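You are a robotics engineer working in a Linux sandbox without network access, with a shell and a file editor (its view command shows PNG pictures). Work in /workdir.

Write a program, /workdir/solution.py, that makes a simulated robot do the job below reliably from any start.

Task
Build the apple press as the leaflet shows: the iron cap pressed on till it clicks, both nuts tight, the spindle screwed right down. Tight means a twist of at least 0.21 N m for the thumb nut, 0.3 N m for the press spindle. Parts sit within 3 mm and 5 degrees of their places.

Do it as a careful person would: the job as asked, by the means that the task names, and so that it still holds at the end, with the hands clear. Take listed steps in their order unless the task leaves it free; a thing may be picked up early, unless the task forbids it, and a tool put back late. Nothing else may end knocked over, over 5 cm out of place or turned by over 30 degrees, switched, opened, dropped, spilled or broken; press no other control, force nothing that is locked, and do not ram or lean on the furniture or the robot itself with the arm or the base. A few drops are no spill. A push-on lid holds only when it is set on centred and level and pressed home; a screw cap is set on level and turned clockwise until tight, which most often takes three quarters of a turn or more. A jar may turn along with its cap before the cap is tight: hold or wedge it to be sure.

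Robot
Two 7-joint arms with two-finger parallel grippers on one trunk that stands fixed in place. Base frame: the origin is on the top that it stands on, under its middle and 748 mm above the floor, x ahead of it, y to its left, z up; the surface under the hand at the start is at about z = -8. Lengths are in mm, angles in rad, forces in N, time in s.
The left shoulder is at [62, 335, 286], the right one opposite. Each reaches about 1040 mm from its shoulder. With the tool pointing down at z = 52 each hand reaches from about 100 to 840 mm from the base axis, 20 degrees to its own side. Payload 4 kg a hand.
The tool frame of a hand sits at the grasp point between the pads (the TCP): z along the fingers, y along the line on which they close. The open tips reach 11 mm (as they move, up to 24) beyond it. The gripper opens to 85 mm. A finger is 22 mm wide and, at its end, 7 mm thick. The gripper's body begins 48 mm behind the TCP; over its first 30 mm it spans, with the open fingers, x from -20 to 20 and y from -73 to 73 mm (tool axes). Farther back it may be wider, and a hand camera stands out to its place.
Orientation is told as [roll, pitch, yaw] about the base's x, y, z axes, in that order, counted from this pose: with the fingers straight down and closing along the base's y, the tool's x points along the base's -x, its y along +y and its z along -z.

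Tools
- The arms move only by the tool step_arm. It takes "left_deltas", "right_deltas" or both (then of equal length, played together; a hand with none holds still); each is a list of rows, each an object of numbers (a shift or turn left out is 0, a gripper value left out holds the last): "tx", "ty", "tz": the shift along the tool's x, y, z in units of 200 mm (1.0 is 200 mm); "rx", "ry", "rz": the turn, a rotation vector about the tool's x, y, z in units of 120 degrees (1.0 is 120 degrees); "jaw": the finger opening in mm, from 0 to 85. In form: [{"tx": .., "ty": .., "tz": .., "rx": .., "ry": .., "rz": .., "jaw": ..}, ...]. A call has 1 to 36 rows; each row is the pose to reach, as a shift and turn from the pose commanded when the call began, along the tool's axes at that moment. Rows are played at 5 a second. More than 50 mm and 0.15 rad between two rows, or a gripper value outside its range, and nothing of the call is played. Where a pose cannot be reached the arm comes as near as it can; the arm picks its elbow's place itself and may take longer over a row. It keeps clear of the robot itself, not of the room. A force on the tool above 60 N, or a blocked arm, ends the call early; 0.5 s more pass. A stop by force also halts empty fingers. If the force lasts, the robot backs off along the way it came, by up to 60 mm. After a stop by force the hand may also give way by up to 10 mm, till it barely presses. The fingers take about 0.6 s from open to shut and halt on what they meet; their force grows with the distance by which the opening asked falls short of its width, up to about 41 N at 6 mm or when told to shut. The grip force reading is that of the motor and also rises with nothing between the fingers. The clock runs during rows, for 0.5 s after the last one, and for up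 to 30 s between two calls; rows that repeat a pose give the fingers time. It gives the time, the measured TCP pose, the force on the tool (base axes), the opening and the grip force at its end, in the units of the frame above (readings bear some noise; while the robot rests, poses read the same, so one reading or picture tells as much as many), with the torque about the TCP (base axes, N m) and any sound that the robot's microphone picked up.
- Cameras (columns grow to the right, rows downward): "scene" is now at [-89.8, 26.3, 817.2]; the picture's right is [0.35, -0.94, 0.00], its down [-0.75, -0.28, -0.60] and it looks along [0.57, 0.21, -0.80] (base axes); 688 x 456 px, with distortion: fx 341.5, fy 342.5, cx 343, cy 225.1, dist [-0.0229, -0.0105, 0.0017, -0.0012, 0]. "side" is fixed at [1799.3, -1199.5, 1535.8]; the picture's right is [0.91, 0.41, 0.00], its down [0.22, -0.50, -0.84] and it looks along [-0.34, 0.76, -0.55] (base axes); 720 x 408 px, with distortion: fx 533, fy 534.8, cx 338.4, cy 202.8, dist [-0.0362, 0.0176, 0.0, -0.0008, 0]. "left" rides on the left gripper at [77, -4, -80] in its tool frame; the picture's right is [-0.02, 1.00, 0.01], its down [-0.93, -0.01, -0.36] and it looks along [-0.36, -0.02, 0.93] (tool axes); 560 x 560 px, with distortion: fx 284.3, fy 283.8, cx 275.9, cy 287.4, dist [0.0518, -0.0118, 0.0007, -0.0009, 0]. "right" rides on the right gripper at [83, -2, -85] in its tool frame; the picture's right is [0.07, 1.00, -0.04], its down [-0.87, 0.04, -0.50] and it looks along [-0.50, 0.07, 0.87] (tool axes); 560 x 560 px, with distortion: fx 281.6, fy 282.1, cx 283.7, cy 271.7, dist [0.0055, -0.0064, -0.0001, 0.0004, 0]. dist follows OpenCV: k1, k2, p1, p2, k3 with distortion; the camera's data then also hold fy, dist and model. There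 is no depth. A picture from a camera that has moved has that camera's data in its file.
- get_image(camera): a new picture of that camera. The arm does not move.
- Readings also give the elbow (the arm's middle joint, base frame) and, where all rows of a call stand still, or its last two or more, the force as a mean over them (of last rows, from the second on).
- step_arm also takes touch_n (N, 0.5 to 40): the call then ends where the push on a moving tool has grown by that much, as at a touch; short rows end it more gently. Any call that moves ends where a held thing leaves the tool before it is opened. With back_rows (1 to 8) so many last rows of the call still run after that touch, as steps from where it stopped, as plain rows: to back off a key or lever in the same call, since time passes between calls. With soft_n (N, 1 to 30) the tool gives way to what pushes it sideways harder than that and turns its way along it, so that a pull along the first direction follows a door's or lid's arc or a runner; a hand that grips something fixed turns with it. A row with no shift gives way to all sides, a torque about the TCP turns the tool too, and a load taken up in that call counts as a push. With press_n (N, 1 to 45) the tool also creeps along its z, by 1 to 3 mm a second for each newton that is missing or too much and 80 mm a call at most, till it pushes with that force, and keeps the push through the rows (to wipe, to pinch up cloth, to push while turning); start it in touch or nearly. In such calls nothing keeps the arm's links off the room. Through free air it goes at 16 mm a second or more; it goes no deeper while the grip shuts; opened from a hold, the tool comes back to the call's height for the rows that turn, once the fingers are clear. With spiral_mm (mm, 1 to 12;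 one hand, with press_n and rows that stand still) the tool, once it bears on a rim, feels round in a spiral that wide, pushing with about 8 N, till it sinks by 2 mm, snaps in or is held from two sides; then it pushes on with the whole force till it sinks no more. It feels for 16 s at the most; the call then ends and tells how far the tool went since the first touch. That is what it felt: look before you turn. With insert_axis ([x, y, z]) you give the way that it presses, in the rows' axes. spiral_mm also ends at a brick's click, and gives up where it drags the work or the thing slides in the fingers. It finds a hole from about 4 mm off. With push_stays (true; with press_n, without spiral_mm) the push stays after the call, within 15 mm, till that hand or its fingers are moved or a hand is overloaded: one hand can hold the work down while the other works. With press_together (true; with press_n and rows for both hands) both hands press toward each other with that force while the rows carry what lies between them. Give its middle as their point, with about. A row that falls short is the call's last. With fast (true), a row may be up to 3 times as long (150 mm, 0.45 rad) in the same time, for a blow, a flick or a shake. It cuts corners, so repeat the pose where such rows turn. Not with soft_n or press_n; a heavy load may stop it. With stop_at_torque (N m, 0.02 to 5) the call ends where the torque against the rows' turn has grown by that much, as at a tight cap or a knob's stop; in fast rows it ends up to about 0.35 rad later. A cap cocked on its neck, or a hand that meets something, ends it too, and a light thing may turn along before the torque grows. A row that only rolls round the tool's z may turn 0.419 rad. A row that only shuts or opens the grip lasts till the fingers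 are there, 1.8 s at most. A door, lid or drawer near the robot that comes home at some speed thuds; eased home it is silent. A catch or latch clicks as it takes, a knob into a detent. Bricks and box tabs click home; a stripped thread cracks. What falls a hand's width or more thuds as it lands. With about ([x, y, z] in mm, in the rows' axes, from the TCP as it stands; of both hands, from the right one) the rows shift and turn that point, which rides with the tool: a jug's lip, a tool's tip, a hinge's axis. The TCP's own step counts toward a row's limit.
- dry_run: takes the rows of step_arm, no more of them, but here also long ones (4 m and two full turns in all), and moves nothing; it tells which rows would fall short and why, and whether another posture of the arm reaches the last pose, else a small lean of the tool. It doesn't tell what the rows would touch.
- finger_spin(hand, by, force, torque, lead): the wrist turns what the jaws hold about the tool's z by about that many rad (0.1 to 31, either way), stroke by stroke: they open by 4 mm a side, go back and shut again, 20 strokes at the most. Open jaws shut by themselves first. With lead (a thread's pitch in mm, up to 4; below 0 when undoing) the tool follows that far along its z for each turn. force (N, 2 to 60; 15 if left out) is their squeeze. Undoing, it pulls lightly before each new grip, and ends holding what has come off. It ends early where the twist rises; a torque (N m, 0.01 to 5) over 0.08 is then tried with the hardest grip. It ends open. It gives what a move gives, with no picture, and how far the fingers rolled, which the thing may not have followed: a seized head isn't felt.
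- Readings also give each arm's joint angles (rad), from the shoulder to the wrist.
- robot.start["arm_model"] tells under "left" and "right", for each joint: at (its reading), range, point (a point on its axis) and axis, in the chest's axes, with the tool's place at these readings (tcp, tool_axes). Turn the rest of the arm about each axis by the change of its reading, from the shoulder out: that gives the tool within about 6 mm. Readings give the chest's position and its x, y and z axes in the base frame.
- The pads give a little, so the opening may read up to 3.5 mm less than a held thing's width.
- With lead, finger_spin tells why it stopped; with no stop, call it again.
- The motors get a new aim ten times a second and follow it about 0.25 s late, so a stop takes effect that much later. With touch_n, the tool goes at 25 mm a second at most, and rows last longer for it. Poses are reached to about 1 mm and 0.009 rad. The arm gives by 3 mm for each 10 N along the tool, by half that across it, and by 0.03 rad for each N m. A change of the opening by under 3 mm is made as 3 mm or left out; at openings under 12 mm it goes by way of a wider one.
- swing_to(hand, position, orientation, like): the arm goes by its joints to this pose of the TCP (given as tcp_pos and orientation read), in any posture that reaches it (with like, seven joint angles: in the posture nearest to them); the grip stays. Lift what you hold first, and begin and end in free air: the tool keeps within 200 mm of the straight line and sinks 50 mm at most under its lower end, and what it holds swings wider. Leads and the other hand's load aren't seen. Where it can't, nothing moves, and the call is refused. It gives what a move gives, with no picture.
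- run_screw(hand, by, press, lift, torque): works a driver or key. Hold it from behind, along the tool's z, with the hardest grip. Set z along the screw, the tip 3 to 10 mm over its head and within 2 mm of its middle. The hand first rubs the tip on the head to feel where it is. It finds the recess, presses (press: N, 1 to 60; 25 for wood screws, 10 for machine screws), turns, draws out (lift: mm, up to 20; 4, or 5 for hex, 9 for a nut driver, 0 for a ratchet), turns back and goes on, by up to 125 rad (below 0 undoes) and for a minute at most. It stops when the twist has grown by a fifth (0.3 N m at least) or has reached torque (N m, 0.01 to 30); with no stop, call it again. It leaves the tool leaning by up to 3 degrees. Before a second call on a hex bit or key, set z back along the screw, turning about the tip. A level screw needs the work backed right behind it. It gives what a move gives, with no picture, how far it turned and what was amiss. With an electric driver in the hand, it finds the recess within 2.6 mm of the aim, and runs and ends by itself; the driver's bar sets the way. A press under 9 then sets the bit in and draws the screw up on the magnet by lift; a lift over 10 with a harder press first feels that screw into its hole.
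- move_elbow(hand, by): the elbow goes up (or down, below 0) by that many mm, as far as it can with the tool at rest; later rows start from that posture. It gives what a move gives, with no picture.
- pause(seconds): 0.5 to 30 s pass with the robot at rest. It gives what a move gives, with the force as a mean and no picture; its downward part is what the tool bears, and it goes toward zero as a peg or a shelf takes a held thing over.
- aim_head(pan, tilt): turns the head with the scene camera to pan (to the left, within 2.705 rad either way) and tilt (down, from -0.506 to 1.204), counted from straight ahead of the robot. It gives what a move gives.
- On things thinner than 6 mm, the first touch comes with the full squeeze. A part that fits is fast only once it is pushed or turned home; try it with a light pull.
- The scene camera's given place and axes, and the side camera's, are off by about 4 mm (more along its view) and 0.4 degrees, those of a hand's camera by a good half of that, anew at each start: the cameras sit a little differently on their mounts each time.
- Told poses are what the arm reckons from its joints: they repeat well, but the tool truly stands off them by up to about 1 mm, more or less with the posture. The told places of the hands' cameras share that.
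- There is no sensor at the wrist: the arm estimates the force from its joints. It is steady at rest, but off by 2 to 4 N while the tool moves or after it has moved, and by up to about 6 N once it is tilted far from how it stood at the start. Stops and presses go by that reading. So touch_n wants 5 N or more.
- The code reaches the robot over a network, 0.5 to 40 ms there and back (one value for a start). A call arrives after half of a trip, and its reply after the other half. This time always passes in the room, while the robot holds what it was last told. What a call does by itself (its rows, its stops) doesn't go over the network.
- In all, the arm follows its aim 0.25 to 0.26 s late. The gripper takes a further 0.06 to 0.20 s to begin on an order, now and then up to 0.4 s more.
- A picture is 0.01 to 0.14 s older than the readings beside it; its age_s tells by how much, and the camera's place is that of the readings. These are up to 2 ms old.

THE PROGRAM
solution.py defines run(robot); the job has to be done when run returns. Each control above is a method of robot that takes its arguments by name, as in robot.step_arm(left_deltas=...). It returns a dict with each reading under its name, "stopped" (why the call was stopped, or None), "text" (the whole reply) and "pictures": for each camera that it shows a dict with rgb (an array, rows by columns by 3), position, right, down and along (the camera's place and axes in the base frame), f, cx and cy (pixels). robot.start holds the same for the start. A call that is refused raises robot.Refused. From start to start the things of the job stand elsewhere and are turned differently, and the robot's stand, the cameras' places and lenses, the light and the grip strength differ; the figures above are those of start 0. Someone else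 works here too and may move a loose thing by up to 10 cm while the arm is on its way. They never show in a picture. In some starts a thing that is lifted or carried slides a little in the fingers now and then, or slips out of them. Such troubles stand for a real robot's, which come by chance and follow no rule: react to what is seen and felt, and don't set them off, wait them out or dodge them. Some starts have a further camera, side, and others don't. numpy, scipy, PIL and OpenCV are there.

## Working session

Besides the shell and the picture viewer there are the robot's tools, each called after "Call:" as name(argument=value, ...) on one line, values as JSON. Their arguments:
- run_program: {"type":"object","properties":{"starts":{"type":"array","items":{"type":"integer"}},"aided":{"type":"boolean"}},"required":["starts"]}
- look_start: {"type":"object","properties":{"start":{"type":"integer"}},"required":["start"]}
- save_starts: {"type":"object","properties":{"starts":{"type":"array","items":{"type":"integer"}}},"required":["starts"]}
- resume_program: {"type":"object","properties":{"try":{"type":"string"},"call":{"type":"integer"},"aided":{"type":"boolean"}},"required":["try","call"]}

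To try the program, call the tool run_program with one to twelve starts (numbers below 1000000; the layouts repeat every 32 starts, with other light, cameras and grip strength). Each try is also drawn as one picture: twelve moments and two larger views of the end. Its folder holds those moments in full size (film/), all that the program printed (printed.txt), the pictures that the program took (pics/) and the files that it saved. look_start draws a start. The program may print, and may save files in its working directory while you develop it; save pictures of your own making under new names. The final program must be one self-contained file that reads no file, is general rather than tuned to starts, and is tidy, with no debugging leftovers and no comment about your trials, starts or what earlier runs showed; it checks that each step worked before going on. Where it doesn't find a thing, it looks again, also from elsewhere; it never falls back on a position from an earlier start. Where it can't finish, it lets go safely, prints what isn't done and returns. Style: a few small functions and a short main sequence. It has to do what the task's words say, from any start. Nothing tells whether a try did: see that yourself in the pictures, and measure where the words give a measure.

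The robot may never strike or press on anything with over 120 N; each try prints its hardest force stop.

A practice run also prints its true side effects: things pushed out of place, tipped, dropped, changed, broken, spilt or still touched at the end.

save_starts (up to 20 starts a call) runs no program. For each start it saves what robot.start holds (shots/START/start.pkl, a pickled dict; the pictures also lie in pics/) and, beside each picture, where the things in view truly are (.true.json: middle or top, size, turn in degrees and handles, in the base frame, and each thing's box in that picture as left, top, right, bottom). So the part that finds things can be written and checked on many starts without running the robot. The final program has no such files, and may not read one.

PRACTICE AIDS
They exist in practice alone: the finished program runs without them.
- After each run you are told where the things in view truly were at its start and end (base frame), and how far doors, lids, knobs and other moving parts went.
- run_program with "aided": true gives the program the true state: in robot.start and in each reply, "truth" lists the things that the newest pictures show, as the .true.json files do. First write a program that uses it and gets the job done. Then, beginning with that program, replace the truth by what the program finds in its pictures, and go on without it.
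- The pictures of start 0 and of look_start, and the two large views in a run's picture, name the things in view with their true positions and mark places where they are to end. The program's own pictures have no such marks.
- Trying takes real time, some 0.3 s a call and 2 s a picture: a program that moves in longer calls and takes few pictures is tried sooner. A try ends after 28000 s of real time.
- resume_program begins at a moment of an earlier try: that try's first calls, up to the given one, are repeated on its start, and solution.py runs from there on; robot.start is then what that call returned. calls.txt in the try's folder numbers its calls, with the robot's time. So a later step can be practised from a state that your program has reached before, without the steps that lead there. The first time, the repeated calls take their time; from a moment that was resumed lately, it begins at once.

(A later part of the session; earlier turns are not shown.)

```bash
cd /workdir; cat src/g_main.py src/f2_handling.py
```

```text
# ---------------------------------------------------------------- the job

def leaflet(bench):
    """The parts and their seats, in the leaflet's order."""
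    across = turn(Z * PI / 2)
    sockets = [bench.press @ turn(Z * k * PI / 5) @ shift(SOCKET * bench.size, 0, FLOOR * bench.size) @ across
               for k in (5, 4, 6, 3, 7, 2, 8, 1, 9, 0)]
    peg = bench.spot(z=144)
    if plunger := bench.part_in("plunger", bench.spot(z=37)):
        peg[:2, 3] = carry(plunger.pose, 110 * Z)[:2]
    return [("sieve", Seat(bench.spot(GROOVE, 0, FLOOR) @ across, 20)),
            ("ring", Seat(bench.spot(z=FLOOR), 20)),
            *(("stave", Seat(socket, 20)) for socket in sockets),
            ("hoop", Seat(bench.spot(z=129), 14, 10)),
            ("plunger", Seat(bench.spot(z=37), 110)),
            ("cap", Seat(peg, 10, 3)),
            ("beam", Seat(bench.spot(z=SHOULDER) @ across, 28)),
            *(("nut", Seat(bench.spot(0, y, 188), 6, 3.5)) for y in (POST, -POST)),
            ("spindle", Seat(bench.spot(z=158.6), 15, 6))]


def choices(bench, kind):
    """The loose parts of this kind, the handiest first.  One that has fallen into the press has to go first."""
    parts = [part for part in bench.parts if part.kind == kind and not part.built_in]
    if not parts:
        raise Failed(f"no loose {kind} is to be seen")
    for part in parts:
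        if not part.studied and (kind == "spindle" or part.pose[2, 2] < 0.97):
            study(bench, part)
    parts.sort(key=lambda part: (abs(part.pose[2, 2]) < 0.97, bench.off_press(part.middle())))
    return [part for part in parts if bench.off_press(part.middle()) < 90] or parts


def bring(bench, kind, seat):
    """Sets a loose part into the seat and returns it.  If it needs another grip, it is put down on the way."""
    parts = choices(bench, kind)
    for _ in range(5):
        move, last = next_move(bench, parts, seat)
        print("==", kind, move.arm.side, round(slant(move.part.pose @ move.grip.pose) / DEG), round(slant(move.grip.pose) / DEG), round(move.grip.cost, 1), last)
        pick_up(bench, move)
        place = put(bench, move.seat)
        release(bench.arm)
        if last:
            bench.move_press(place @ inv(move.seat.pose) @ bench.press)
            return move.part
        study(bench, move.part)
    raise Failed(f"the {kind} cannot be brought to its place")


def build_in(bench, number):
    kind, seat = leaflet(bench)[number]
    part = bench.part_in(kind, seat.pose) or bring(bench, kind, seat._replace(pose=mouth(kind, seat.pose)))
    place = leaflet(bench)[number][1].pose
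    if kind in THREADS:
        screw_down(bench, part, place)
    if kind == "cap":
        click_on(bench, part)
    confirm(bench, part, place)


def let_go(bench):
    """Puts what the hand still carries back, or else down where it is, and draws the open hand away."""
    arm = bench.arm
    with suppress(Failed):
        if arm.held:
            put(bench, Seat(arm.held.pose, 30, 8))
            return release(arm)
    with suppress(Failed):
        if arm.held:
            arm.lift(min(bench.press[2, 3] + 30 - arm.pose[2, 3], 0), 5, touch_n=8)
            return release(arm)
    arm.set_jaw(arm.opening + 8)
    arm.slide(hover(arm.pose), 12)


def look_again(bench, number, attempt):
    """Surveys the press, the step's seat and the board anew; every other time from different places."""
    near, far = bench.circle_press(), bench.look_round(attempt % 2 * carry(turn(Z * 1.2 * attempt), (50, 0, 30)))
    bench.move_press(followed(bench.assembly().at(inv(bench.press)), bench.press, near + far, 0.45))
    bench.board = followed(FIXTURES.at(np.eye(4), bench.size), bench.board, near + far, 0.3, bench.assembly())
    kind, seat = leaflet(bench)[number]
    take_stock(bench, near + far, kind, find_in_seat(bench, kind, seat.pose, near))


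def do_step(bench, number):
    """Does one step of the leaflet.  After a mishap it frees the hand, looks again and tries anew."""
    for arm in bench.arms:
        arm.heard_click = False
    for attempt in itertools.count(1):
        bench.wary = attempt > 1
        try:
            if attempt > 1:
                look_again(bench, number, attempt)
            return build_in(bench, number)
        except Failed as mishap:
            print("!! MISHAP", number, attempt, repr(mishap), bench.arm.reply["time_s"], extra(bench.arm.reply))
            let_go(bench)
            if attempt == 5:
                raise
            print(f"Looking again, as {mishap}.")


def run(robot):
    bench = Bench(robot)
    try:
        survey(bench)
        for number in range(len(leaflet(bench))):
            do_step(bench, number)
        print("The press is built.")
    except Failed as mishap:
        built = [part.kind for part in bench.parts if part.built_in]
        print(f"Not done: {', '.join(kind for kind in COUNTS if built.count(kind) < COUNTS[kind])} ({mishap}).")
    with suppress(Failed):
        bench.park(bench.arm)
# ---------------------------------------------------------------- picking and placing

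ASIDES = (130, 70, 230), (-70, -130, 230)


def pick_up(bench, move):
    part, arm, grip, _ = move
    bench.use(arm)
    bench.tried.append((arm, part.pose @ grip.pose))
    arm.jaw = grip.free
    bench.travel(hover(part.pose @ grip.pose))
    views, others = [arm.view()], bench.things(part)
    lean = 0.03 if part.kind == "spindle" else 0.005
    pose = fit(part.shape, part.pose, views, (2, 2, 0.2, lean, lean, 0.05), others, shift(*part.middle()), (8, 4, 2))
    log("pregrasp", vec(inv(part.pose) @ pose), support(part.shape.at(pose), views, others))
    if support(part.shape.at(pose), views, others)[0] < 0.33 * part.clarity:
        bench.doubt(part)
        raise Failed(f"the {part.kind} is no longer where it was")
    part.pose, goal = pose, pose @ grip.pose
    arm.slide((goal + hover(goal)) / 2, 8)
    arm.slide(goal, touch_n=10)
    say(arm, "at", goal)
    if arm.pose[2, 3] > goal[2, 3] + 3:
        raise Failed(f"the fingers met something beside the {part.kind}")
    arm.set_jaw(grip.shut)
    say(arm, "shut %.1f" % grip.width, goal)
    if grip.width and abs(arm.opening - grip.width) > 3.4:
        bench.doubt(part)
        raise Failed(f"the fingers missed the {part.kind}")
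    arm.held, arm.hold, arm.grip = part, inv(grip.pose), grip
    if any(draw := way_out(bench, part, pose)):
        arm.slide(shift(*draw[:2], 4) @ arm.pose, 5, touch_n=12)
    if arm.lift(LIFT, 5, touch_n=18)["stopped"]:
        say(arm, "lift")
        raise Failed(f"the {part.kind} did not come up")


def sight_hold(bench, views, trust):
    """Measures how the held part sits in the fingers.  A slide has to show by more than trust to be believed."""
    arm, part, pads = bench.arm, bench.arm.held, bench.arm.pose @ shift(z=14)
    spread = (1, 0.3, 1, 0.02, 0.02, 0.02) if part.kind == "spindle" else (1, 0.3, 1, 0.003, 0.02, 0.005)
    poses = [about(pads, np.array(slid)) @ arm.pose @ arm.hold
             for slid in itertools.product((0, 3, -3), [0], (0, 3, 6, -3), [0], (0, 0.06, -0.06), [0])]
    score, pose = best_fit(part.shape, poses, views, spread, bench.things(), pads, trust)
    log("hold", vec(inv(pads) @ pose @ inv(arm.hold) @ shift(z=14)), round(score, 2))
    if score < 0.3:
        raise Failed(f"the {part.kind} does not show in the fingers")
    arm.hold = inv(arm.pose) @ pose


def sight_seat(bench, pose, views):
    """Where a seat is for the arm in this posture, by the press or the holders that the views show."""
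    arm, blockers = bench.arm, bench.things()
    if arm.held:
        blockers = join(blockers, arm.held.shape.at(arm.pose @ arm.hold))
    in_press = bench.off_press(pose[:3, 3]) < 110
    host = bench.assembly() if in_press else FIXTURES.at(bench.board, bench.size)
    place = fit(host.at(inv(pose)), pose, views, (0.7, 0.7, 0.4, 0, 0, 0.003), blockers, reaches=(4, 2))
    score, count = support(host.at(place @ inv(pose)), views, blockers)
    log("host", vec(inv(pose) @ place), (score, count))
    if in_press and score < 0.3 and count > 50:
        raise Failed("the press is no longer where it was")
    return place


def put(bench, seat):
    """Lowers the held part into the seat, and returns where it found the seat."""
    arm = bench.arm

    def height():
        return (arm.pose @ arm.hold)[2, 3] - place[2, 3]

    bench.travel(shift(z=seat.lead + ABOVE) @ seat.pose @ inv(arm.hold))
    for trust in (0.12, 0.04, 0):
        views = [arm.view()]
        sight_hold(bench, views, trust)
        place = sight_seat(bench, seat.pose, views)
        arm.creep(place, seat.lead + np.array([8, 5, 2]))
        arm.lift(-height() - 3, 3, touch_n=8)
        log("down", vec(inv(place) @ arm.pose @ arm.hold), arm.force)
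        if "blocked" in (arm.reply["stopped"] or ""):
            raise Failed("the arm was blocked")
        if height() > seat.slack and seat.lead:
            arm.press(8, spiral_mm=4, insert_axis=(-arm.pose[2, :3]).tolist())
            say(arm, "spiral")
            log("down", vec(inv(place) @ arm.pose @ arm.hold))
        if height() <= seat.slack:
            return place
        arm.lift(seat.lead + ABOVE - height(), 6)
    raise Failed(f"the {arm.held.kind} does not go into its place")


def release(arm):
    arm.held.pose, arm.held = arm.pose @ arm.hold, None
    arm.set_jaw(arm.grip.free)
    arm.slide(hover(arm.pose), 12)


def study(bench, part):
    """Looks from several sides at how a part rests."""
    middle = part.middle()
    views = [bench.look(middle, middle + offset, any_arm=True) for offset in ((-70, 100, 230), *ASIDES)]
    score, part.pose = Search(bench, views).polished(part, part.pose, bench.things(part), 12)
    log("studied", part.middle().round(), part.pose[2, :3], round(score, 2))
    part.studied = True
    if score < 0.22:
        bench.doubt(part)
        raise Failed(f"the {part.kind} is not where it seemed to be")


def turned_as_left(part, place):
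    """The place with the heading in which the hand left the part; a spindle may have lagged behind the fingers."""
    if part.kind not in THREADS:
        return [place]
    lags = (0, 0.12, 0.24, 0.36, 0.48) if part.kind in OBLONG else [0]
    return [frame(place[:3, 3], Z, part.pose[:3, 0]) @ turn(Z * lag) for lag in lags]


def confirm(bench, part, place):
    """Sees that the part stands in its seat; in doubt it looks from two more places."""
    views, middle = [bench.arm.view()], part.middle(place)
    for offset in (None, *ASIDES):
        if offset:
            views.append(bench.look(middle, middle + offset))
        score, pose = sight_in_seat(bench, part, turned_as_left(part, place), views)
        log("seated", vec(inv(place) @ pose), round(score, 2))
        if score > (0.42 if offset else 0.48) and part.sits(pose, place):
            part.pose, part.built_in = pose, True
            return
    raise Failed(f"the {part.kind} does not sit in its place")


def click_on(bench, cap):
    """Presses the cap down with the finger tips, harder and harder, till it is heard to click home."""
    arm = bench.arm
    bench.touch(carry(cap.pose, 18 * Z))
    for force in (15, 25, 35, 45):
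        arm.press(force)
        if arm.heard_click:
            break
    else:
        arm.lift(-2.5, 1)
    say(arm, f"click {(arm.pose[2, 3] - tip_reach(0) - bench.press[2, 3]) / bench.size:.1f}")
    arm.lift(20, 5)
    arm.jaw = 60
    arm.lift(20)
    if not any(arm.heard_click for arm in bench.arms):
        raise Failed("the cap did not click")


# ---------------------------------------------------------------- screwing

CLEAR = 22


def top_grip(bench, part):
    return min(grips(part.kind, bench.size), key=lambda grip: grip.cost + slant(grip.pose))


def line_up(bench, part, place):
    """Brings a hand over the part and turns it half round.  Returns where it saw the seat, and its idle twist."""
    grip = top_grip(bench, part)
    tool = shift(*place[:2, 3], part.pose[2, 3] + CLEAR) @ grip.pose
    stances = {arm: np.r_[arm.stance(tool)[:6], -PI / 2] for arm in bench.arms}
    bench.use(max(bench.arms, key=lambda arm: arm.leeway(stances[arm]) + 40 * (arm is bench.arm)))
    arm = bench.arm
    arm.jaw = grip.free
    bench.travel(arm.pose_at(stances[arm]))
    first = sight_seat(bench, place, [arm.view()])
    idle = np.mean([arm.roll(PI / 24) for _ in range(24)])
    log("idle", round(idle, 2), arm.side)
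    return (first + sight_seat(bench, place, [arm.view()])) / 2, idle


def take_hold(bench, part, place):
    """Looks how the part stands on its thread, turns the hand back as far as it can, and grips the part."""
    arm, grip, others = bench.arm, top_grip(bench, part), bench.things(part)
    poses = turned_as_left(part, shift(*place[:2, 3], part.pose[2, 3]))
    spread = (0.2, 0.2, 1.5, 0.004, 0.004, 0.05 * (part.kind in OBLONG))
    views = [arm.view()]
    pose = best_fit(part.shape, poses, views, spread, others)[1]
    score = sight_in_seat(bench, part, [pose], views)[0]
    log("stands", vec(inv(place) @ pose), vec(inv(poses[0]) @ pose), round(score, 2))
    if score < 0.25:
        raise Failed(f"the {part.kind} has not taken the thread")
    part.pose, stance = pose, arm.stance(frame(np.r_[place[:2, 3], pose[2, 3]], Z, pose[:3, 0]) @ grip.pose)
    stance[6] = (stance[6] + 2.9) % THREADS[part.kind].period - 2.9
    arm.roll(stance[6] - arm.stance(arm.pose)[6])
    for _ in range(4):
        if arm.slide(arm.pose_at(stance), 8, touch_n=12)["stopped"]:
            raise Failed(f"the fingers met the {part.kind}")
        if norm((arm.pose - place)[:2, 3]) < 0.4:
            break
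    arm.set_jaw(0)
    say(arm, f"hold {_}", arm.pose_at(stance))
    if abs(arm.opening - grip.width) > 3.4:
        raise Failed(f"the fingers missed the {part.kind}")


def stroke(arm, thread, height, idle):
    """Turns the gripped part, which is this high over its seat, and tells whether it has got tight.

    Near the seat it goes by small steps and adds up the noisy readings of the twist.  The part is tight when they
    lie well over the tight twist, or when they stay high for long and the part prises the fingers open.
    """
    left, free = 2.85 - arm.stance(arm.pose)[6], (height - 1.2) / thread.pitch * 2 * PI - 1
    if free > 0.5:
        arm.roll(min(left, free), press_n=4, stop_at_torque=0.6)
        say(arm, f"stroke {arm.stance(arm.pose)[6]:.2f}")
    left, surplus, narrowest = 2.85 - arm.stance(arm.pose)[6], np.zeros(2), arm.opening
    while left > 0.03:
        step = 0.03 if surplus[1] > 0.1 else 0.1
        load = arm.roll(step, thread.pitch) - idle
        print(f"{100 * load:.0f}" + "^" * (arm.opening > narrowest + 0.25), *extra(arm.reply), end=" ")
        left, narrowest = left - step, min(narrowest, arm.opening)
        surplus = np.maximum(surplus + load - thread.tight * np.array([1.2, 0.6]), 0)
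        if surplus[0] > 0.6 or surplus[1] > 10 * thread.tight and arm.opening > narrowest + 0.25:
            return True
    return False


def screw_down(bench, part, place):
    """Turns the part down its thread, stroke by stroke, till it is tight."""
    place, idle = line_up(bench, part, place)
    arm = bench.arm
    for _ in range(16):
        take_hold(bench, part, place)
        hold = inv(arm.pose) @ part.pose
        is_tight = stroke(arm, THREADS[part.kind], (part.pose - place)[2, 3], idle)
        part.pose = arm.pose @ hold
        arm.set_jaw(top_grip(bench, part).free)
        arm.lift(CLEAR, 8)
        if is_tight:
            return
    raise Failed(f"the {part.kind} does not get tight")
```

```bash
cd /workdir; cat src/a_geometry.py src/b_models.py src/d_arm.py
```

```text
"""Builds the apple press with two arms and their hand cameras.

Every part is a small model of boxes and tubes.  The models' edges are fitted to
the pictures to find the parts, on the table and in the fingers, and the same
models tell which grips and ways are free.  Lengths are in mm, angles in rad.
"""
import copy
import itertools
import re
from collections import namedtuple
from contextlib import suppress
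from functools import lru_cache

import cv2
import numpy as np
from numpy.linalg import inv, norm
from scipy.optimize import linprog
from scipy.spatial.transform import Rotation

X, Y, Z = np.eye(3)
PI = np.pi
DEG = PI / 180


class Failed(Exception):
    """A step did not work."""


# ---------------------------------------------------------------- geometry

def unit(v):
    return v / np.maximum(norm(v, axis=-1, keepdims=True), 1e-9)


def shift(x=0.0, y=0.0, z=0.0):
    pose = np.eye(4)
    pose[:3, 3] = x, y, z
    return pose


def turn(rotvec):
    pose = np.eye(4)
    pose[:3, :3] = cv2.Rodrigues(np.asarray(rotvec, float))[0]
    return pose


def frame(origin, z, x):
    """The pose with this z axis whose x axis is as near to x as it can be."""
    z = unit(np.asarray(z, float))
    y = unit(np.cross(z, x))
    pose = shift(*origin)
    pose[:3, :3] = np.c_[np.cross(y, z), y, z]
    return pose


def carry(pose, points):
    return np.asarray(points) @ pose[:3, :3].T + pose[:3, 3]


def nudged(pose, step):
    """The pose shifted by step[:3] and turned on the spot by step[3:6]."""
    new = turn(step[3:6]) @ pose
    new[:3, 3] = pose[:3, 3] + step[:3]
    return new


def between(a, b):
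    """The step that nudges pose a into pose b."""
    return np.r_[b[:3, 3] - a[:3, 3], Rotation.from_matrix(b[:3, :3] @ a[:3, :3].T).as_rotvec()]


def line(a, b):
    """Rows of (point, direction) along a straight edge."""
    a, b = np.asarray(a, float), np.asarray(b, float)
    count = int(np.clip(norm(b - a) / 3, 2, 20))
    along = (np.arange(count)[:, None] + 0.8) / (count + 0.6)
    return np.hstack([a + (b - a) * along, np.tile(unit(b - a), (count, 1))])


def loop(corners):
    return np.vstack([line(a, b) for a, b in zip(corners, np.roll(corners, 1, 0))])


def oblong(x, y, z):
    return np.array([(x, y, z), (-x, y, z), (-x, -y, z), (x, -y, z)])


def circle(radius, z):
    a = np.linspace(0, 2 * PI, int(np.clip(2.5 * radius, 16, 72)), endpoint=False)
    return np.c_[radius * np.cos(a), radius * np.sin(a), z + 0 * a, -np.sin(a), np.cos(a), 0 * a]


def carry_edges(pose, edges):
    return np.hstack([carry(pose, edges[:, :3]), edges[:, 3:] @ pose[:3, :3].T])


class Shape:
    """Boxes and tubes (pose, half sizes, bore; a box has a bore below 0) with their sharp edges."""

    def __init__(self, poses, half, bore, edges):
        self.poses, self.half, self.bore, self.edges = map(np.asarray, (poses, half, bore, edges))

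    def at(self, pose, scale=1.0):
        poses = self.poses.copy()
        poses[:, :3, 3] *= scale
        edges = carry_edges(pose, self.edges * np.repeat([scale, 1], 3))
        return Shape(pose @ poses, self.half * scale, self.bore * scale, edges)

    def swollen(self, by, solids=slice(None)):
        """The shape, or some of its solids, made thicker all round."""
        bore = np.where(self.bore > 0, (self.bore - by).clip(0), self.bore)
        return Shape(self.poses[solids], self.half[solids] + by, bore[solids], self.edges)

    def local(self, points):
        return (np.atleast_2d(points) - self.poses[:, None, :3, 3]) @ self.poses[:, :3, :3]

    def outline(self, eye):
        """The sharp edges, and the flanks of the tubes as they show from the eye."""
        edges = [self.edges]
        for pose, half, bore, (seen,) in zip(self.poses, self.half, self.bore, self.local(eye)):
            if bore >= 0 and norm(seen[:2]) > 1.2 * half[0]:
                for side in (-1, 1):
                    a = np.arctan2(seen[1], seen[0]) + side * np.arccos(half[0] / norm(seen[:2]))
                    flank = half * (np.cos(a), np.sin(a), 1)
                    edges.append(line(*carry(pose, [flank * (1, 1, -1), flank])))
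        return np.vstack(edges)

    def hides(self, points, eye):
        """Which of the points the eye cannot see for this shape."""
        p = self.local(points)
        d = self.local(eye) - p + 1e-7
        half, bore = self.half[:, None] - 0.25, self.bore[:, None]
        ends = (-half - p) / d, (half - p) / d
        enter, leave = np.minimum(*ends).max(2).clip(0), np.maximum(*ends).min(2).clip(None, 1)
        a, b, c = ((u[..., :2] * v[..., :2]).sum(2) for u, v in ((d, d), (p, d), (p, p)))
        outer, inner = (np.sqrt(np.maximum(b * b - a * (c - r * r), 0)) for r in (half[..., 0], bore + 0.25))
        enter = np.where(bore < 0, enter, np.maximum(enter, (-b - outer) / a))
        leave = np.where(bore < 0, leave, np.minimum(leave, (-b + outer) / a))
        in_bore = (bore > 0) & (enter > (-b - inner) / a) & (leave < (-b + inner) / a)
        return ((enter < leave) & ~in_bore).any(0)

    def distance(self, points):
        """How far each point is from the shape; below 0 inside it."""
        p = np.abs(self.local(points))
        out = p - self.half[:, None]
        tubes = self.bore >= 0
        radius, bore = np.hypot(p[tubes, :, 0], p[tubes, :, 1]), self.bore[tubes, None]
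        out[tubes, :, 0] = radius - self.half[tubes, :1]
        out[tubes, :, 1] = np.where(bore > 0, bore - radius, -np.inf)
        return (norm(out.clip(0), axis=2) + out.max(2).clip(None, 0)).min(0)


def join(*shapes, edges=None):
    poses, half, bore, own = (np.concatenate([getattr(s, name) for s in shapes])
                              for name in ("poses", "half", "bore", "edges"))
    return Shape(poses, half, bore, own if edges is None else np.vstack(edges))


def box(size, middle=(0, 0, 0)):
    x, y, z = half = np.divide(size, 2)
    top, foot = oblong(x, y, z), oblong(x, y, -z)
    edges = np.vstack([loop(top), loop(foot), *map(line, top, foot)])
    return Shape([np.eye(4)], [half], [-1.0], edges).at(shift(*middle))


def tube(radius, low, high, bore=0.0):
    z = (high - low) / 2
    edges = np.vstack([circle(r, end) for r in (radius, bore) if r for end in (z, -z)])
    return Shape([np.eye(4)], [(radius, radius, z)], [bore], edges).at(shift(z=low + z))


def gap(a, b, far=40.0):
    """The least distance between two shapes, or far if it is more than that."""
    least = far
    for solid, other in ((a, b), (b, a)):
        points = other.edges[:, :3]
        middle, extent = solid.poses[:, :3, 3], (np.abs(solid.poses[:, :3, :3]) @ solid.half[..., None])[..., 0]
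        low, high = middle - extent - far, middle + extent + far
        points = points[((points > low.min(0)) & (points < high.max(0))).all(1)]
        if len(points):
            near = ((low < points.max(0)) & (high > points.min(0))).all(1)
            if near.any():
                least = min(least, solid.swollen(0, near).distance(points).min())
    return least


# ---------------------------------------------------------------- models
# The press's frame lies on the board under its middle: x to the spout, the posts along y.
# All measures are at size 1; the kit's true size is measured on the press.

FLOOR, RIM, SOCKET, GROOVE = 28, 48, 54, 88
POST, SHOULDER, STUD_TOP = 96, 174, 202
BOARD_THICKNESS = 12


def press_shape():
    corners = (np.arange(10) + 0.5) * PI / 5
    decagon = np.c_[np.cos(corners), np.sin(corners), 0 * corners] / np.cos(PI / 10)
    socket = loop(oblong(4.75, 13.25, RIM) + SOCKET * X)
    bowl = np.vstack([circle(85.9, 44), circle(82.8, 44)])
    posts = [tube(*size).at(shift(y=y)) for y in (POST, -POST)
             for size in ((7, 30, SHOULDER), (4, SHOULDER, STUD_TOP))]
    guides = [box((17.5, 8.8, 26), (86.8, y, RIM - 13)) for y in (17.3, -17.3)]
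    edges = [loop(decagon * r + RIM * Z) for r in (45.9, 62.1)]
    edges += [carry_edges(turn(Z * k * PI / 5), socket) for k in range(10)]
    edges += [bowl[bowl[:, 0] < 79], *(p.edges for p in posts), *(g.edges[g.edges[:, 2] > RIM - 1] for g in guides)]
    return join(tube(86, 22, 44, 82.8), tube(83, 22, FLOOR), tube(62, FLOOR, RIM, 47), *posts, *guides,
                box((30, 226, 16), (0, 0, 22)), box((30, 40, 12), (95, 0, 28)), edges=edges)


def stave_shape():
    body, core = box((25.8, 9, 111), (0, 0, 57.5)), box((21.8, 5, 115), (0, 0, 57.5))
    return join(body, core, edges=[body.edges, *(loop(oblong(10.9, 2.5, z)) for z in (0, 115))])


def beam_shape():
    bar, bush = box((225, 29.6, 14), (0, 0, 7)), tube(14, 14, 22, 6.2)
    holes = [carry_edges(shift(x=x), circle(4.5, z)) for x in (POST, -POST) for z in (0, 14)]
    return join(bar, bush, edges=[bar.edges, bush.edges, *holes])


def spindle_shape():
    handle = tube(6.15, -43.2, 43.2).at(shift(z=76.2) @ turn(Y * PI / 2))
    return join(tube(10.8, 64, 85.5), tube(5.1, 0, 64), handle)


def tip_reach(opening):
    """How far the finger tips stand beyond the TCP."""
    return np.sqrt(57.15 ** 2 - (opening / 2 - 5.5) ** 2) - 32.8


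def finger_shape(opening):
    y, z = opening / 2, tip_reach(opening)

    def link(a, b, width, thickness):
        a, b = np.r_[0, a], np.r_[0, b]
        return box((width, thickness, norm(b - a) + 10)).at(frame((a + b) / 2, b - a, X))

    return join(box((22, 6.8, 37.5), (0, y + 3.4, z - 18.75)), box((16, 6, 36), (0, y + 9.6, z - 23.5)),
                link((y + 7, z - 45), (y + 26, z - 51), 27, 12), link((y + 7, z - 47), (13, -80), 39, 12),
                link((y + 26, z - 49), (55 + y / 8, -60 - y * 0.65), 27, 13))


@lru_cache(maxsize=200)
def hand_shape(opening):
    finger = finger_shape(opening)
    hand = join(finger, finger.at(turn(Z * PI)), box((32, 50, 54), (0, 0, -75)), box((32, 76, 40), (0, 0, -83)),
                tube(39, -200, -99), tube(50, -360, -200), box((24, 40, 42), (-47, 0, -101)),
                box((44, 40, 40), (85, -3, -98)), box((50, 96, 70), (60, 0, -143)))
    return join(hand, edges=[hand.edges[::3]])


PRESS = press_shape()
BOARD = box((340, 800, BOARD_THICKNESS), (35, 0, -BOARD_THICKNESS / 2))
TABLE = box((3000, 3000, 40), (0, 0, -BOARD_THICKNESS - 20))
HOLDERS = {
    "sieve": [box((16, 46, 16), (160, 115, 8))],
    "stave": [box((23, 40, 18), (x, -171.5 - 46 * k, 9)) for k in range(5) for x in (65, -40)],
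    "spindle": [tube(20, 0, 30, 6.7).at(shift(65, 325))],
}
FIXTURES = join(*itertools.chain(*HOLDERS.values()))
SHAPES = {
    "sieve": box((33, 4, 44), (0, 0, 22)),
    "ring": tube(45, 0, 8.8, 17.8),
    "stave": stave_shape(),
    "hoop": join(tube(65.5, 0, 17, 62), tube(65, 14, 17, 50.8),
                 edges=[circle(65.5, 0), circle(65.5, 17), circle(50.8, 17), circle(50.8, 14)]),
    "plunger": join(tube(45, 0, 16), tube(14, 16, 116)),
    "cap": tube(17.9, 0, 14.6),
    "beam": beam_shape(),
    "nut": join(tube(14.7, 4, 14, 4), tube(9, 0, 4, 4)),
    "spindle": spindle_shape(),
}
COUNTS = {**dict.fromkeys(SHAPES, 1), "stave": 10, "nut": 2}
OBLONG = ("sieve", "stave", "beam", "spindle")
REVERSIBLE = ("stave", "ring")

# The edges that tell a part's foot from its top; on the sieve, the sides of its lowest holes.
FOOT_MARKS = {"cap": [circle(14, 0)], "hoop": [circle(62, 0)], "nut": [circle(9, 0)],
              "sieve": [line((x, y, 6), (x, y, 7)) for x in np.linspace(-13.2, 13.2, 12) for y in (2, -2)]}

# A thread's pitch, how far the part goes down on it, its tight twist, and the turn after which the part grips alike.
Thread = namedtuple("Thread", "pitch length tight period")
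THREADS = {"nut": Thread(1.25, 8, 0.21, PI / 6), "spindle": Thread(5, 22, 0.3, PI)}

# How a part can rest, as turns from the way it stands in the press.
RESTS = {"sieve": [0 * X, X * PI / 2], "ring": [0 * X], "stave": [0 * X, X * PI / 2, Y * PI / 2],
         "hoop": [0 * X, X * PI / 2, X * PI], "plunger": [0 * X, X * 1.87], "cap": [0 * X, X * PI / 2, X * PI],
         "beam": [0 * X, X * PI / 2], "nut": [0 * X, X * PI / 2, X * PI], "spindle": [0 * X, X * 1.49]}

# Brightness, redness and yellowness beside the board's, and how far they vary; in the order of the search.
TINTS = {"hoop": [(0.05, -0.05, -0.17), (0.6, 0.22, 0.33)], "beam": [(-0.36, 0.57, -0.19), (0.6, 0.45, 0.55)],
         "ring": [(0.36, -0.12, -0.23), (0.6, 0.22, 0.3)], "plunger": [(-0.03, 0.14, 0.18), (0.6, 0.28, 0.45)],
         "stave": [(-0.41, 0.21, 0.18), (0.6, 0.26, 0.5)], "cap": [(-0.75, -0.06, -0.23), (0.6, 0.22, 0.3)],
         "nut": [(-0.3, 0.15, 0.63), (0.6, 0.3, 0.62)], "spindle": [(0.06, -0.06, -0.18), (0.6, 0.22, 0.33)],
         "sieve": [(0.02, -0.06, -0.19), (0.6, 0.22, 0.33)]}

ROUND, FACES, EDGES = np.arange(20) * PI / 10, (0, PI), (PI / 2, -PI / 2)


def round_axis(height, headings, radius=0):
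    return [turn(Z * heading) @ shift(0, radius, height) for heading in headings]


# Where a part can be pinched: the places, with y across the fingers, the width there,
# how far the tips must at least reach beyond the place, and how awkward the pinch is.
PINCHES = {
    "sieve": [(round_axis(40, FACES), 4, 5, 0), (round_axis(36, EDGES), 33, -10, 2),
              (round_axis(27, EDGES), 33, -10, 2.3), (round_axis(10, EDGES), 33, 0, 4),
              ([shift(z=22) @ turn(X * side) for side in EDGES], 44, 0, 5)],
    "ring": [(round_axis(12.5, ROUND), 0, 8, 0), (round_axis(5, ROUND, 29.5), 31, 0, 1)],
    "stave": [(round_axis(105, FACES), 9, 0, 0), (round_axis(102, EDGES), 25.8, -7, 2),
              *((round_axis(z, FACES), 9, 0, 5 - z / 30) for z in (85, 70, 55)),
              *((round_axis(z, EDGES), 25.8, -7, 5 - z / 30) for z in (85, 70, 55))],
    "hoop": [(round_axis(17, ROUND, 57.5), 16, 5, 0)],
    "plunger": [(round_axis(102, ROUND), 28, 5, 0), (round_axis(70, ROUND), 28, 5, 1)],
    "cap": [(round_axis(12.5, ROUND), 35.8, 3, 0), (round_axis(7.3, ROUND), 35.8, 0, 2)],
    "beam": [(round_axis(12.5, FACES), 29.6, 3, 0),
             ([turn(Z * side) @ shift(x, 0, 10.5) for x in (25, -25) for side in FACES], 29.6, 3, 3),
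             ([shift(x, 0, 7) @ turn(X * side) for x in (30, -30) for side in EDGES], 14, 5, 3),
             (round_axis(22, ROUND), 28, 4, 2)],
    "nut": [(round_axis(13.5, ROUND), 29, 5, 0), (round_axis(6.3, ROUND), 29, 0, 2)],
    "spindle": [(round_axis(78, FACES), 21.8, 5, 0),
                (round_axis(50, np.add.outer(EDGES, (0, 0.1, -0.1, 0.35, -0.35)).ravel()), 11.5, 4, 1),
                ([shift(x, 0, 76.2) @ turn(X * (side + lean))
                  for x in (25, -25) for side in EDGES for lean in (0.08, -0.08)], 11.5, 4, 3)],
}
Grip = namedtuple("Grip", "pose width free shut cost")


def depths(tilt):
    """How far the tips may reach beyond the place; fingers that come aslant may take a flat thing by their corners."""
    sine, cosine = abs(np.sin(tilt)), abs(np.cos(tilt))
    return 10, 8, 7, 6, 5, 4, 3, 1.2, *((corner - 11 * cosine) / sine for corner in (3, 1.2) if 0.7 < sine < 0.99)


@lru_cache(maxsize=None)
def grips(kind, size):
    """The ways to hold a part.  A pinch of width 0 spreads the fingers in a hole instead."""
    found = []
    for places, width, bite, cost in PINCHES[kind]:
        width *= size
        tilts = np.r_[-165:181:15, -85, 85] * DEG if width else [0]
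        openings = (width, width + 17, 0) if width else (0, 0, 19)
        for place, tilt in itertools.product(places, tilts):
            pose = shift(*place[:3, 3] * (size - 1)) @ place @ turn(X * PI) @ turn(Y * tilt)
            found += [Grip(pose @ shift(z=depth - tip_reach(width)), *openings, cost + (10 - depth) / 3)
                      for depth in depths(tilt) if depth >= bite]
    return found


# ---------------------------------------------------------------- arms

UPPER_ARM, FOREARM, HAND = 421.0, 314.4, 309.6


class Arm:
    """One arm.  A stance is its wrist's radius, bearing and height, the tool's axis and the wrist's roll."""

    def __init__(self, robot, side):
        self.robot, self.side = robot, side
        joints = robot.start["arm_model"][side]["point"]
        self.shoulder = np.r_[joints[0][:2], joints[1][2]] + robot.start["chest position"]
        self.mount_error, self.offset, self.heard_click = np.eye(4), np.zeros(3), False
        self.held, self.hold, self.grip = None, None, None
        self.note(robot.start)
        self.jaw = min(self.opening, 85)
        self.mount = inv(self.pose) @ View(robot.start["pictures"][side]).pose

    def note(self, reply):
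        read = {name: np.array(reply[f"{self.side}_{name}"])
                for name in ("tcp_pos", "orientation", "torque", "opening", "elbow")}
        self.pose = shift(*read["tcp_pos"] + self.offset)
        self.pose[:3, :3] = Rotation.from_euler("xyz", read["orientation"]).as_matrix() * (-1, 1, -1)
        self.torque, self.elbow, self.opening, self.reply = read["torque"], read["elbow"], float(read["opening"]), reply
        self.heard_click |= bool(re.search("heard.*(snap|click)", reply["text"]))

    def call(self, control, **arguments):
        try:
            self.note(control(**arguments))
        except self.robot.Refused as refusal:
            raise Failed(refusal) from None

    def is_at(self, pose, slack):
        off = between(self.pose, pose)
        return max(norm(off[:3]), 170 * norm(off[3:])) < slack

    def rows(self, poses):
        steps = (between(np.eye(4), inv(self.pose) @ pose) / np.repeat([200, 120 * DEG], 3) for pose in poses)
        return [dict(zip(("tx", "ty", "tz", "rx", "ry", "rz"), step.tolist()), jaw=float(self.jaw)) for step in steps]

    def play(self, poses, **options):
        for first in range(0, len(poses), 36):
            batch = poses[first:first + 36]
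            self.call(self.robot.step_arm, **{f"{self.side}_deltas": self.rows(batch)}, **options)
            if self.held and (self.opening < 1 or "left the tool" in (self.reply["stopped"] or "")):
                part, self.held = self.held, None
                raise Failed(f"the {part.kind} slipped out of the fingers")
            if self.reply["stopped"] or not self.is_at(batch[-1], 12):
                break
        return self.reply

    def slide(self, goal, pace=20.0, **options):
        """Moves straight to the goal, by pace mm a row."""
        step = between(self.pose, goal)
        count = int(max(norm(step[:3]), 330 * norm(step[3:])) / pace) + 1
        return self.play([nudged(self.pose, step * (k + 1) / count) for k in range(count)], **options)

    def lift(self, height, pace=20.0, **options):
        return self.slide(shift(z=height) @ self.pose, pace, **options)

    def creep(self, place, heights):
        """Brings what it holds down toward the place in steps, each of which makes up for what it was off by."""
        self.slide(shift(z=heights[0]) @ place @ inv(self.hold))
        for height in heights[1:]:
            off = between(self.pose @ self.hold, shift(z=height) @ place)
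            self.slide(nudged(self.pose @ self.hold, off * (0.7, 0.7, 1, 0, 0, 0.7)) @ inv(self.hold))

    def roll(self, angle, pitch=0.0, **options):
        """Turns the hand clockwise about its own axis, along a thread of this pitch.  Returns the twist on it."""
        angles = np.linspace(0, angle, int(abs(angle) / (0.14 if pitch else 0.2)) + 2)[1:]
        self.play([self.pose @ turn(Z * a) @ shift(z=a * pitch / (2 * PI)) for a in angles], **options)
        return self.torque[2]

    def set_jaw(self, opening):
        self.jaw = np.clip(opening, 0, 85)
        self.play([self.pose])

    def press(self, force, rows=4, **options):
        """Bears straight down with this force."""
        return self.play([self.pose] * rows, press_n=force, **options)

    def view(self):
        picture = self.robot.get_image(camera=self.side)["pictures"][self.side]
        picture["position"] = picture["position"] + self.offset
        return View(picture, self.mount_error, hand_shape(self.opening).at(self.pose))

    def body(self):
        """The hand with what it holds, or else with its fingers all along their way to the opening asked."""
        if self.held:
            return join(hand_shape(self.opening), self.held.shape.at(self.hold))
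        openings = np.linspace(self.jaw, self.opening, int(abs(self.jaw - self.opening) / 20 + 1.9))
        return join(*map(hand_shape, openings))

    def elbow_for(self, wrist):
        span = norm(wrist - self.shoulder)
        ahead = unit(wrist - self.shoulder)
        along = (UPPER_ARM ** 2 - FOREARM ** 2 + span ** 2) / (2 * span)
        return self.shoulder + ahead * along + unit(Z - ahead * ahead[2]) * np.sqrt(max(UPPER_ARM ** 2 - along ** 2, 0))

    def unrolled(self, wrist, axis):
        """The tool's pose with the last joint in the middle of its range."""
        return frame(wrist + HAND * axis, axis, wrist - self.elbow_for(wrist))

    def stance(self, pose):
        axis = pose[:3, 2]
        wrist = pose[:3, 3] - HAND * axis
        x, y = (wrist - self.shoulder)[:2]
        rolled = pose[:3, 0] @ self.unrolled(wrist, axis)[:3, :3]
        bearing = np.arctan2(y, x)
        return np.r_[np.hypot(x, y), bearing, wrist[2], axis @ turn(Z * bearing)[:3, :3],
                     np.arctan2(rolled[1], rolled[0])]

    def pose_at(self, stance):
        swung = turn(Z * stance[1])[:3, :3]
        wrist = self.shoulder * (1, 1, 0) + swung[:, 0] * stance[0] + Z * stance[2]
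        return self.unrolled(wrist, swung @ unit(stance[3:6])) @ turn(Z * stance[6])

    def leeway(self, stance):
        """About how many mm the stance is from the end of the arm's reach or from the other arm; below 0 beyond."""
        apart = np.hypot(stance[0] * np.cos(stance[1]), stance[0] * np.sin(stance[1]) + 2 * self.shoulder[1])
        wrist = self.shoulder * (1, 1, 0) + (stance[0], 0, stance[2])
        span, forearm, axis = norm(wrist - self.shoulder), unit(wrist - self.elbow_for(wrist)), unit(stance[3:6])
        bend, hinge = np.arccos(np.clip(forearm @ axis, -1, 1)), unit(np.cross(forearm, axis))
        return min(728 - span, span - 265, stance[0] - 190, apart - 145,
                   200 * min(2.0 - bend, bend - 0.3, hinge[1] + 0.3, 2.9 - abs(stance[6])))

    def reaches(self, pose):
        return self.leeway(self.stance(pose)) > 0

    def clearance(self, pose, body, room):
        """How near the body at this pose, or the arm behind it, comes to the room."""
        wrist = carry(pose, -HAND * Z)
        elbow = self.elbow_for(wrist)
        links = np.vstack([np.linspace(self.shoulder, elbow, 16)[4:], np.linspace(elbow, wrist, 10)])
        return min(gap(body.at(pose), room), room.distance(links).min() - 45)

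    def raised(self, stance, height):
        """The stance with the TCP at least this high, drawn in or out as far as the reach asks."""
        stance = stance + np.eye(7)[2] * max(0, height - self.pose_at(stance)[2, 3])
        while self.leeway(stance) < 0 and abs(stance[0] - 380) > 10:
            stance[0] += 10 * np.sign(380 - stance[0])
        return stance

    def leg(self, a, b, pace):
        """Stances from a to b, in steps that move no point of the hand by much more than pace."""
        turned = abs(b[1] - a[1]) + abs(b[6] - a[6]) + 2 * norm(b[3:6] - a[3:6])
        length = norm((b - a)[:3] * (1, max(a[0], b[0]), 1)) + 130 * turned
        return np.linspace(a, b, int(length / pace) + 2)

    def leg_is_free(self, a, b, body, room, need):
        stances, k = self.leg(a, b, 4), 0
        while k < len(stances):
            clear = self.clearance(self.pose_at(stances[k]), body, room)
            if clear < need or self.leeway(stances[k]) < min(self.leeway(a), self.leeway(b), 0) - 4:
                return False
            k += max(2, int((clear - need / 2) / 4))
        return True

    def way_up(self, pose, height, body, room):
        """Stances that lead from the pose up to the height: straight, or after a step up, back or aside."""
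        start, clear = self.stance(pose), self.clearance(pose, body, room)
        need = min(14, 0.6 * clear, clear - 1)
        for length, direction in ((0, Z), *itertools.product((50, 100, 160), (Z, -pose[:3, 2], X, -X, Y, -Y))):
            step = self.stance(shift(*length * direction) @ pose)
            way = [start, step, self.raised(step, height)]
            if (self.leeway(step) >= min(self.leeway(start), 0)
                    and all(self.leg_is_free(a, b, body, room, need) for a, b in zip(way, way[1:]))):
                return way
        return None

    def route(self, goal, body, room, hazards):
        """The corners of a free way up, across and down to the goal; if it can be, across above the hazards."""
        ends, lowest = (self.pose, goal), min(self.pose[2, 3], goal[2, 3])
        heights = np.arange(lowest, max(lowest + 1, 470), 25)
        for across, height in itertools.product(((join(room, hazards), 18), (room, 6)), heights):
            if self.leg_is_free(*(self.raised(self.stance(end), height) for end in ends), body, *across):
                up, down = (self.way_up(end, height, body, room) for end in ends)
                if up and down and self.leg_is_free(up[-1], down[-1], body, *across):
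                    return up + down[::-1]
        raise Failed("no free way for the arm")

    def follow(self, corners, **options):
        """Goes through the corners with the elbow kept on top, and tells whether it got to the last."""
        poses = [self.pose]
        for a, b in zip(corners, corners[1:]):
            if not np.allclose(a, b) or b is corners[-1]:
                fine = [self.pose_at(stance) for stance in self.leg(a, b, 2)]
                for pose in fine:
                    step, left = between(poses[-1], pose), norm(pose[:3, 3] - fine[-1][:3, 3])
                    if norm(step[:3]) > min(44, 12 + left) or norm(step[3:]) > 0.113:
                        poses.append(pose)
                poses.append(fine[-1])
        tilted = np.cumsum(norm(np.diff(np.array(poses)[:, :3, 2], axis=0), axis=1)) // 0.35
        for stretch in np.split(np.array(poses[1:]), np.flatnonzero(np.diff(tilted)) + 1):
            if self.play(stretch, **options)["stopped"]:
                raise Failed(self.reply["stopped"])
            if not self.is_at(stretch[-1], 12):
                return False
            if not self.is_at(stretch[-1], 3):
                self.slide(stretch[-1])
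            self.raise_elbow()
            if not self.is_at(stretch[-1], 3.5):
                return False
        return True

    def raise_elbow(self):
        sag = self.elbow_for(carry(self.pose, -HAND * Z))[2] - self.elbow[2]
        if sag > 15:
            self.call(self.robot.move_elbow, hand=self.side, by=float(sag))
            sag2 = self.elbow_for(carry(self.pose, -HAND * Z))[2] - self.elbow[2]
            if sag > 50 or sag2 > 15: log("elbow", round(sag), round(sag2), *extra(self.reply))

    def straighten(self):
        """Goes up into a posture with the elbow on top and the wrist in the middle of its range."""
        if self.pose[2, 3] < 370:
            self.lift(370 - self.pose[2, 3], 40)
        bearing = self.stance(self.pose)[1]
        pose = self.pose_at(np.r_[400, bearing, 700, -Z, 0])
        angles = Rotation.from_matrix(pose[:3, :3] * (-1, 1, -1)).as_euler("xyz")
        like = [float(-np.sign(self.shoulder[1]) * bearing), 0.3, 0, 1.3, 0, 1.5, 0]
        self.call(self.robot.swing_to, hand=self.side, position=pose[:3, 3].tolist(), orientation=angles.tolist(),
                  like=like)
```

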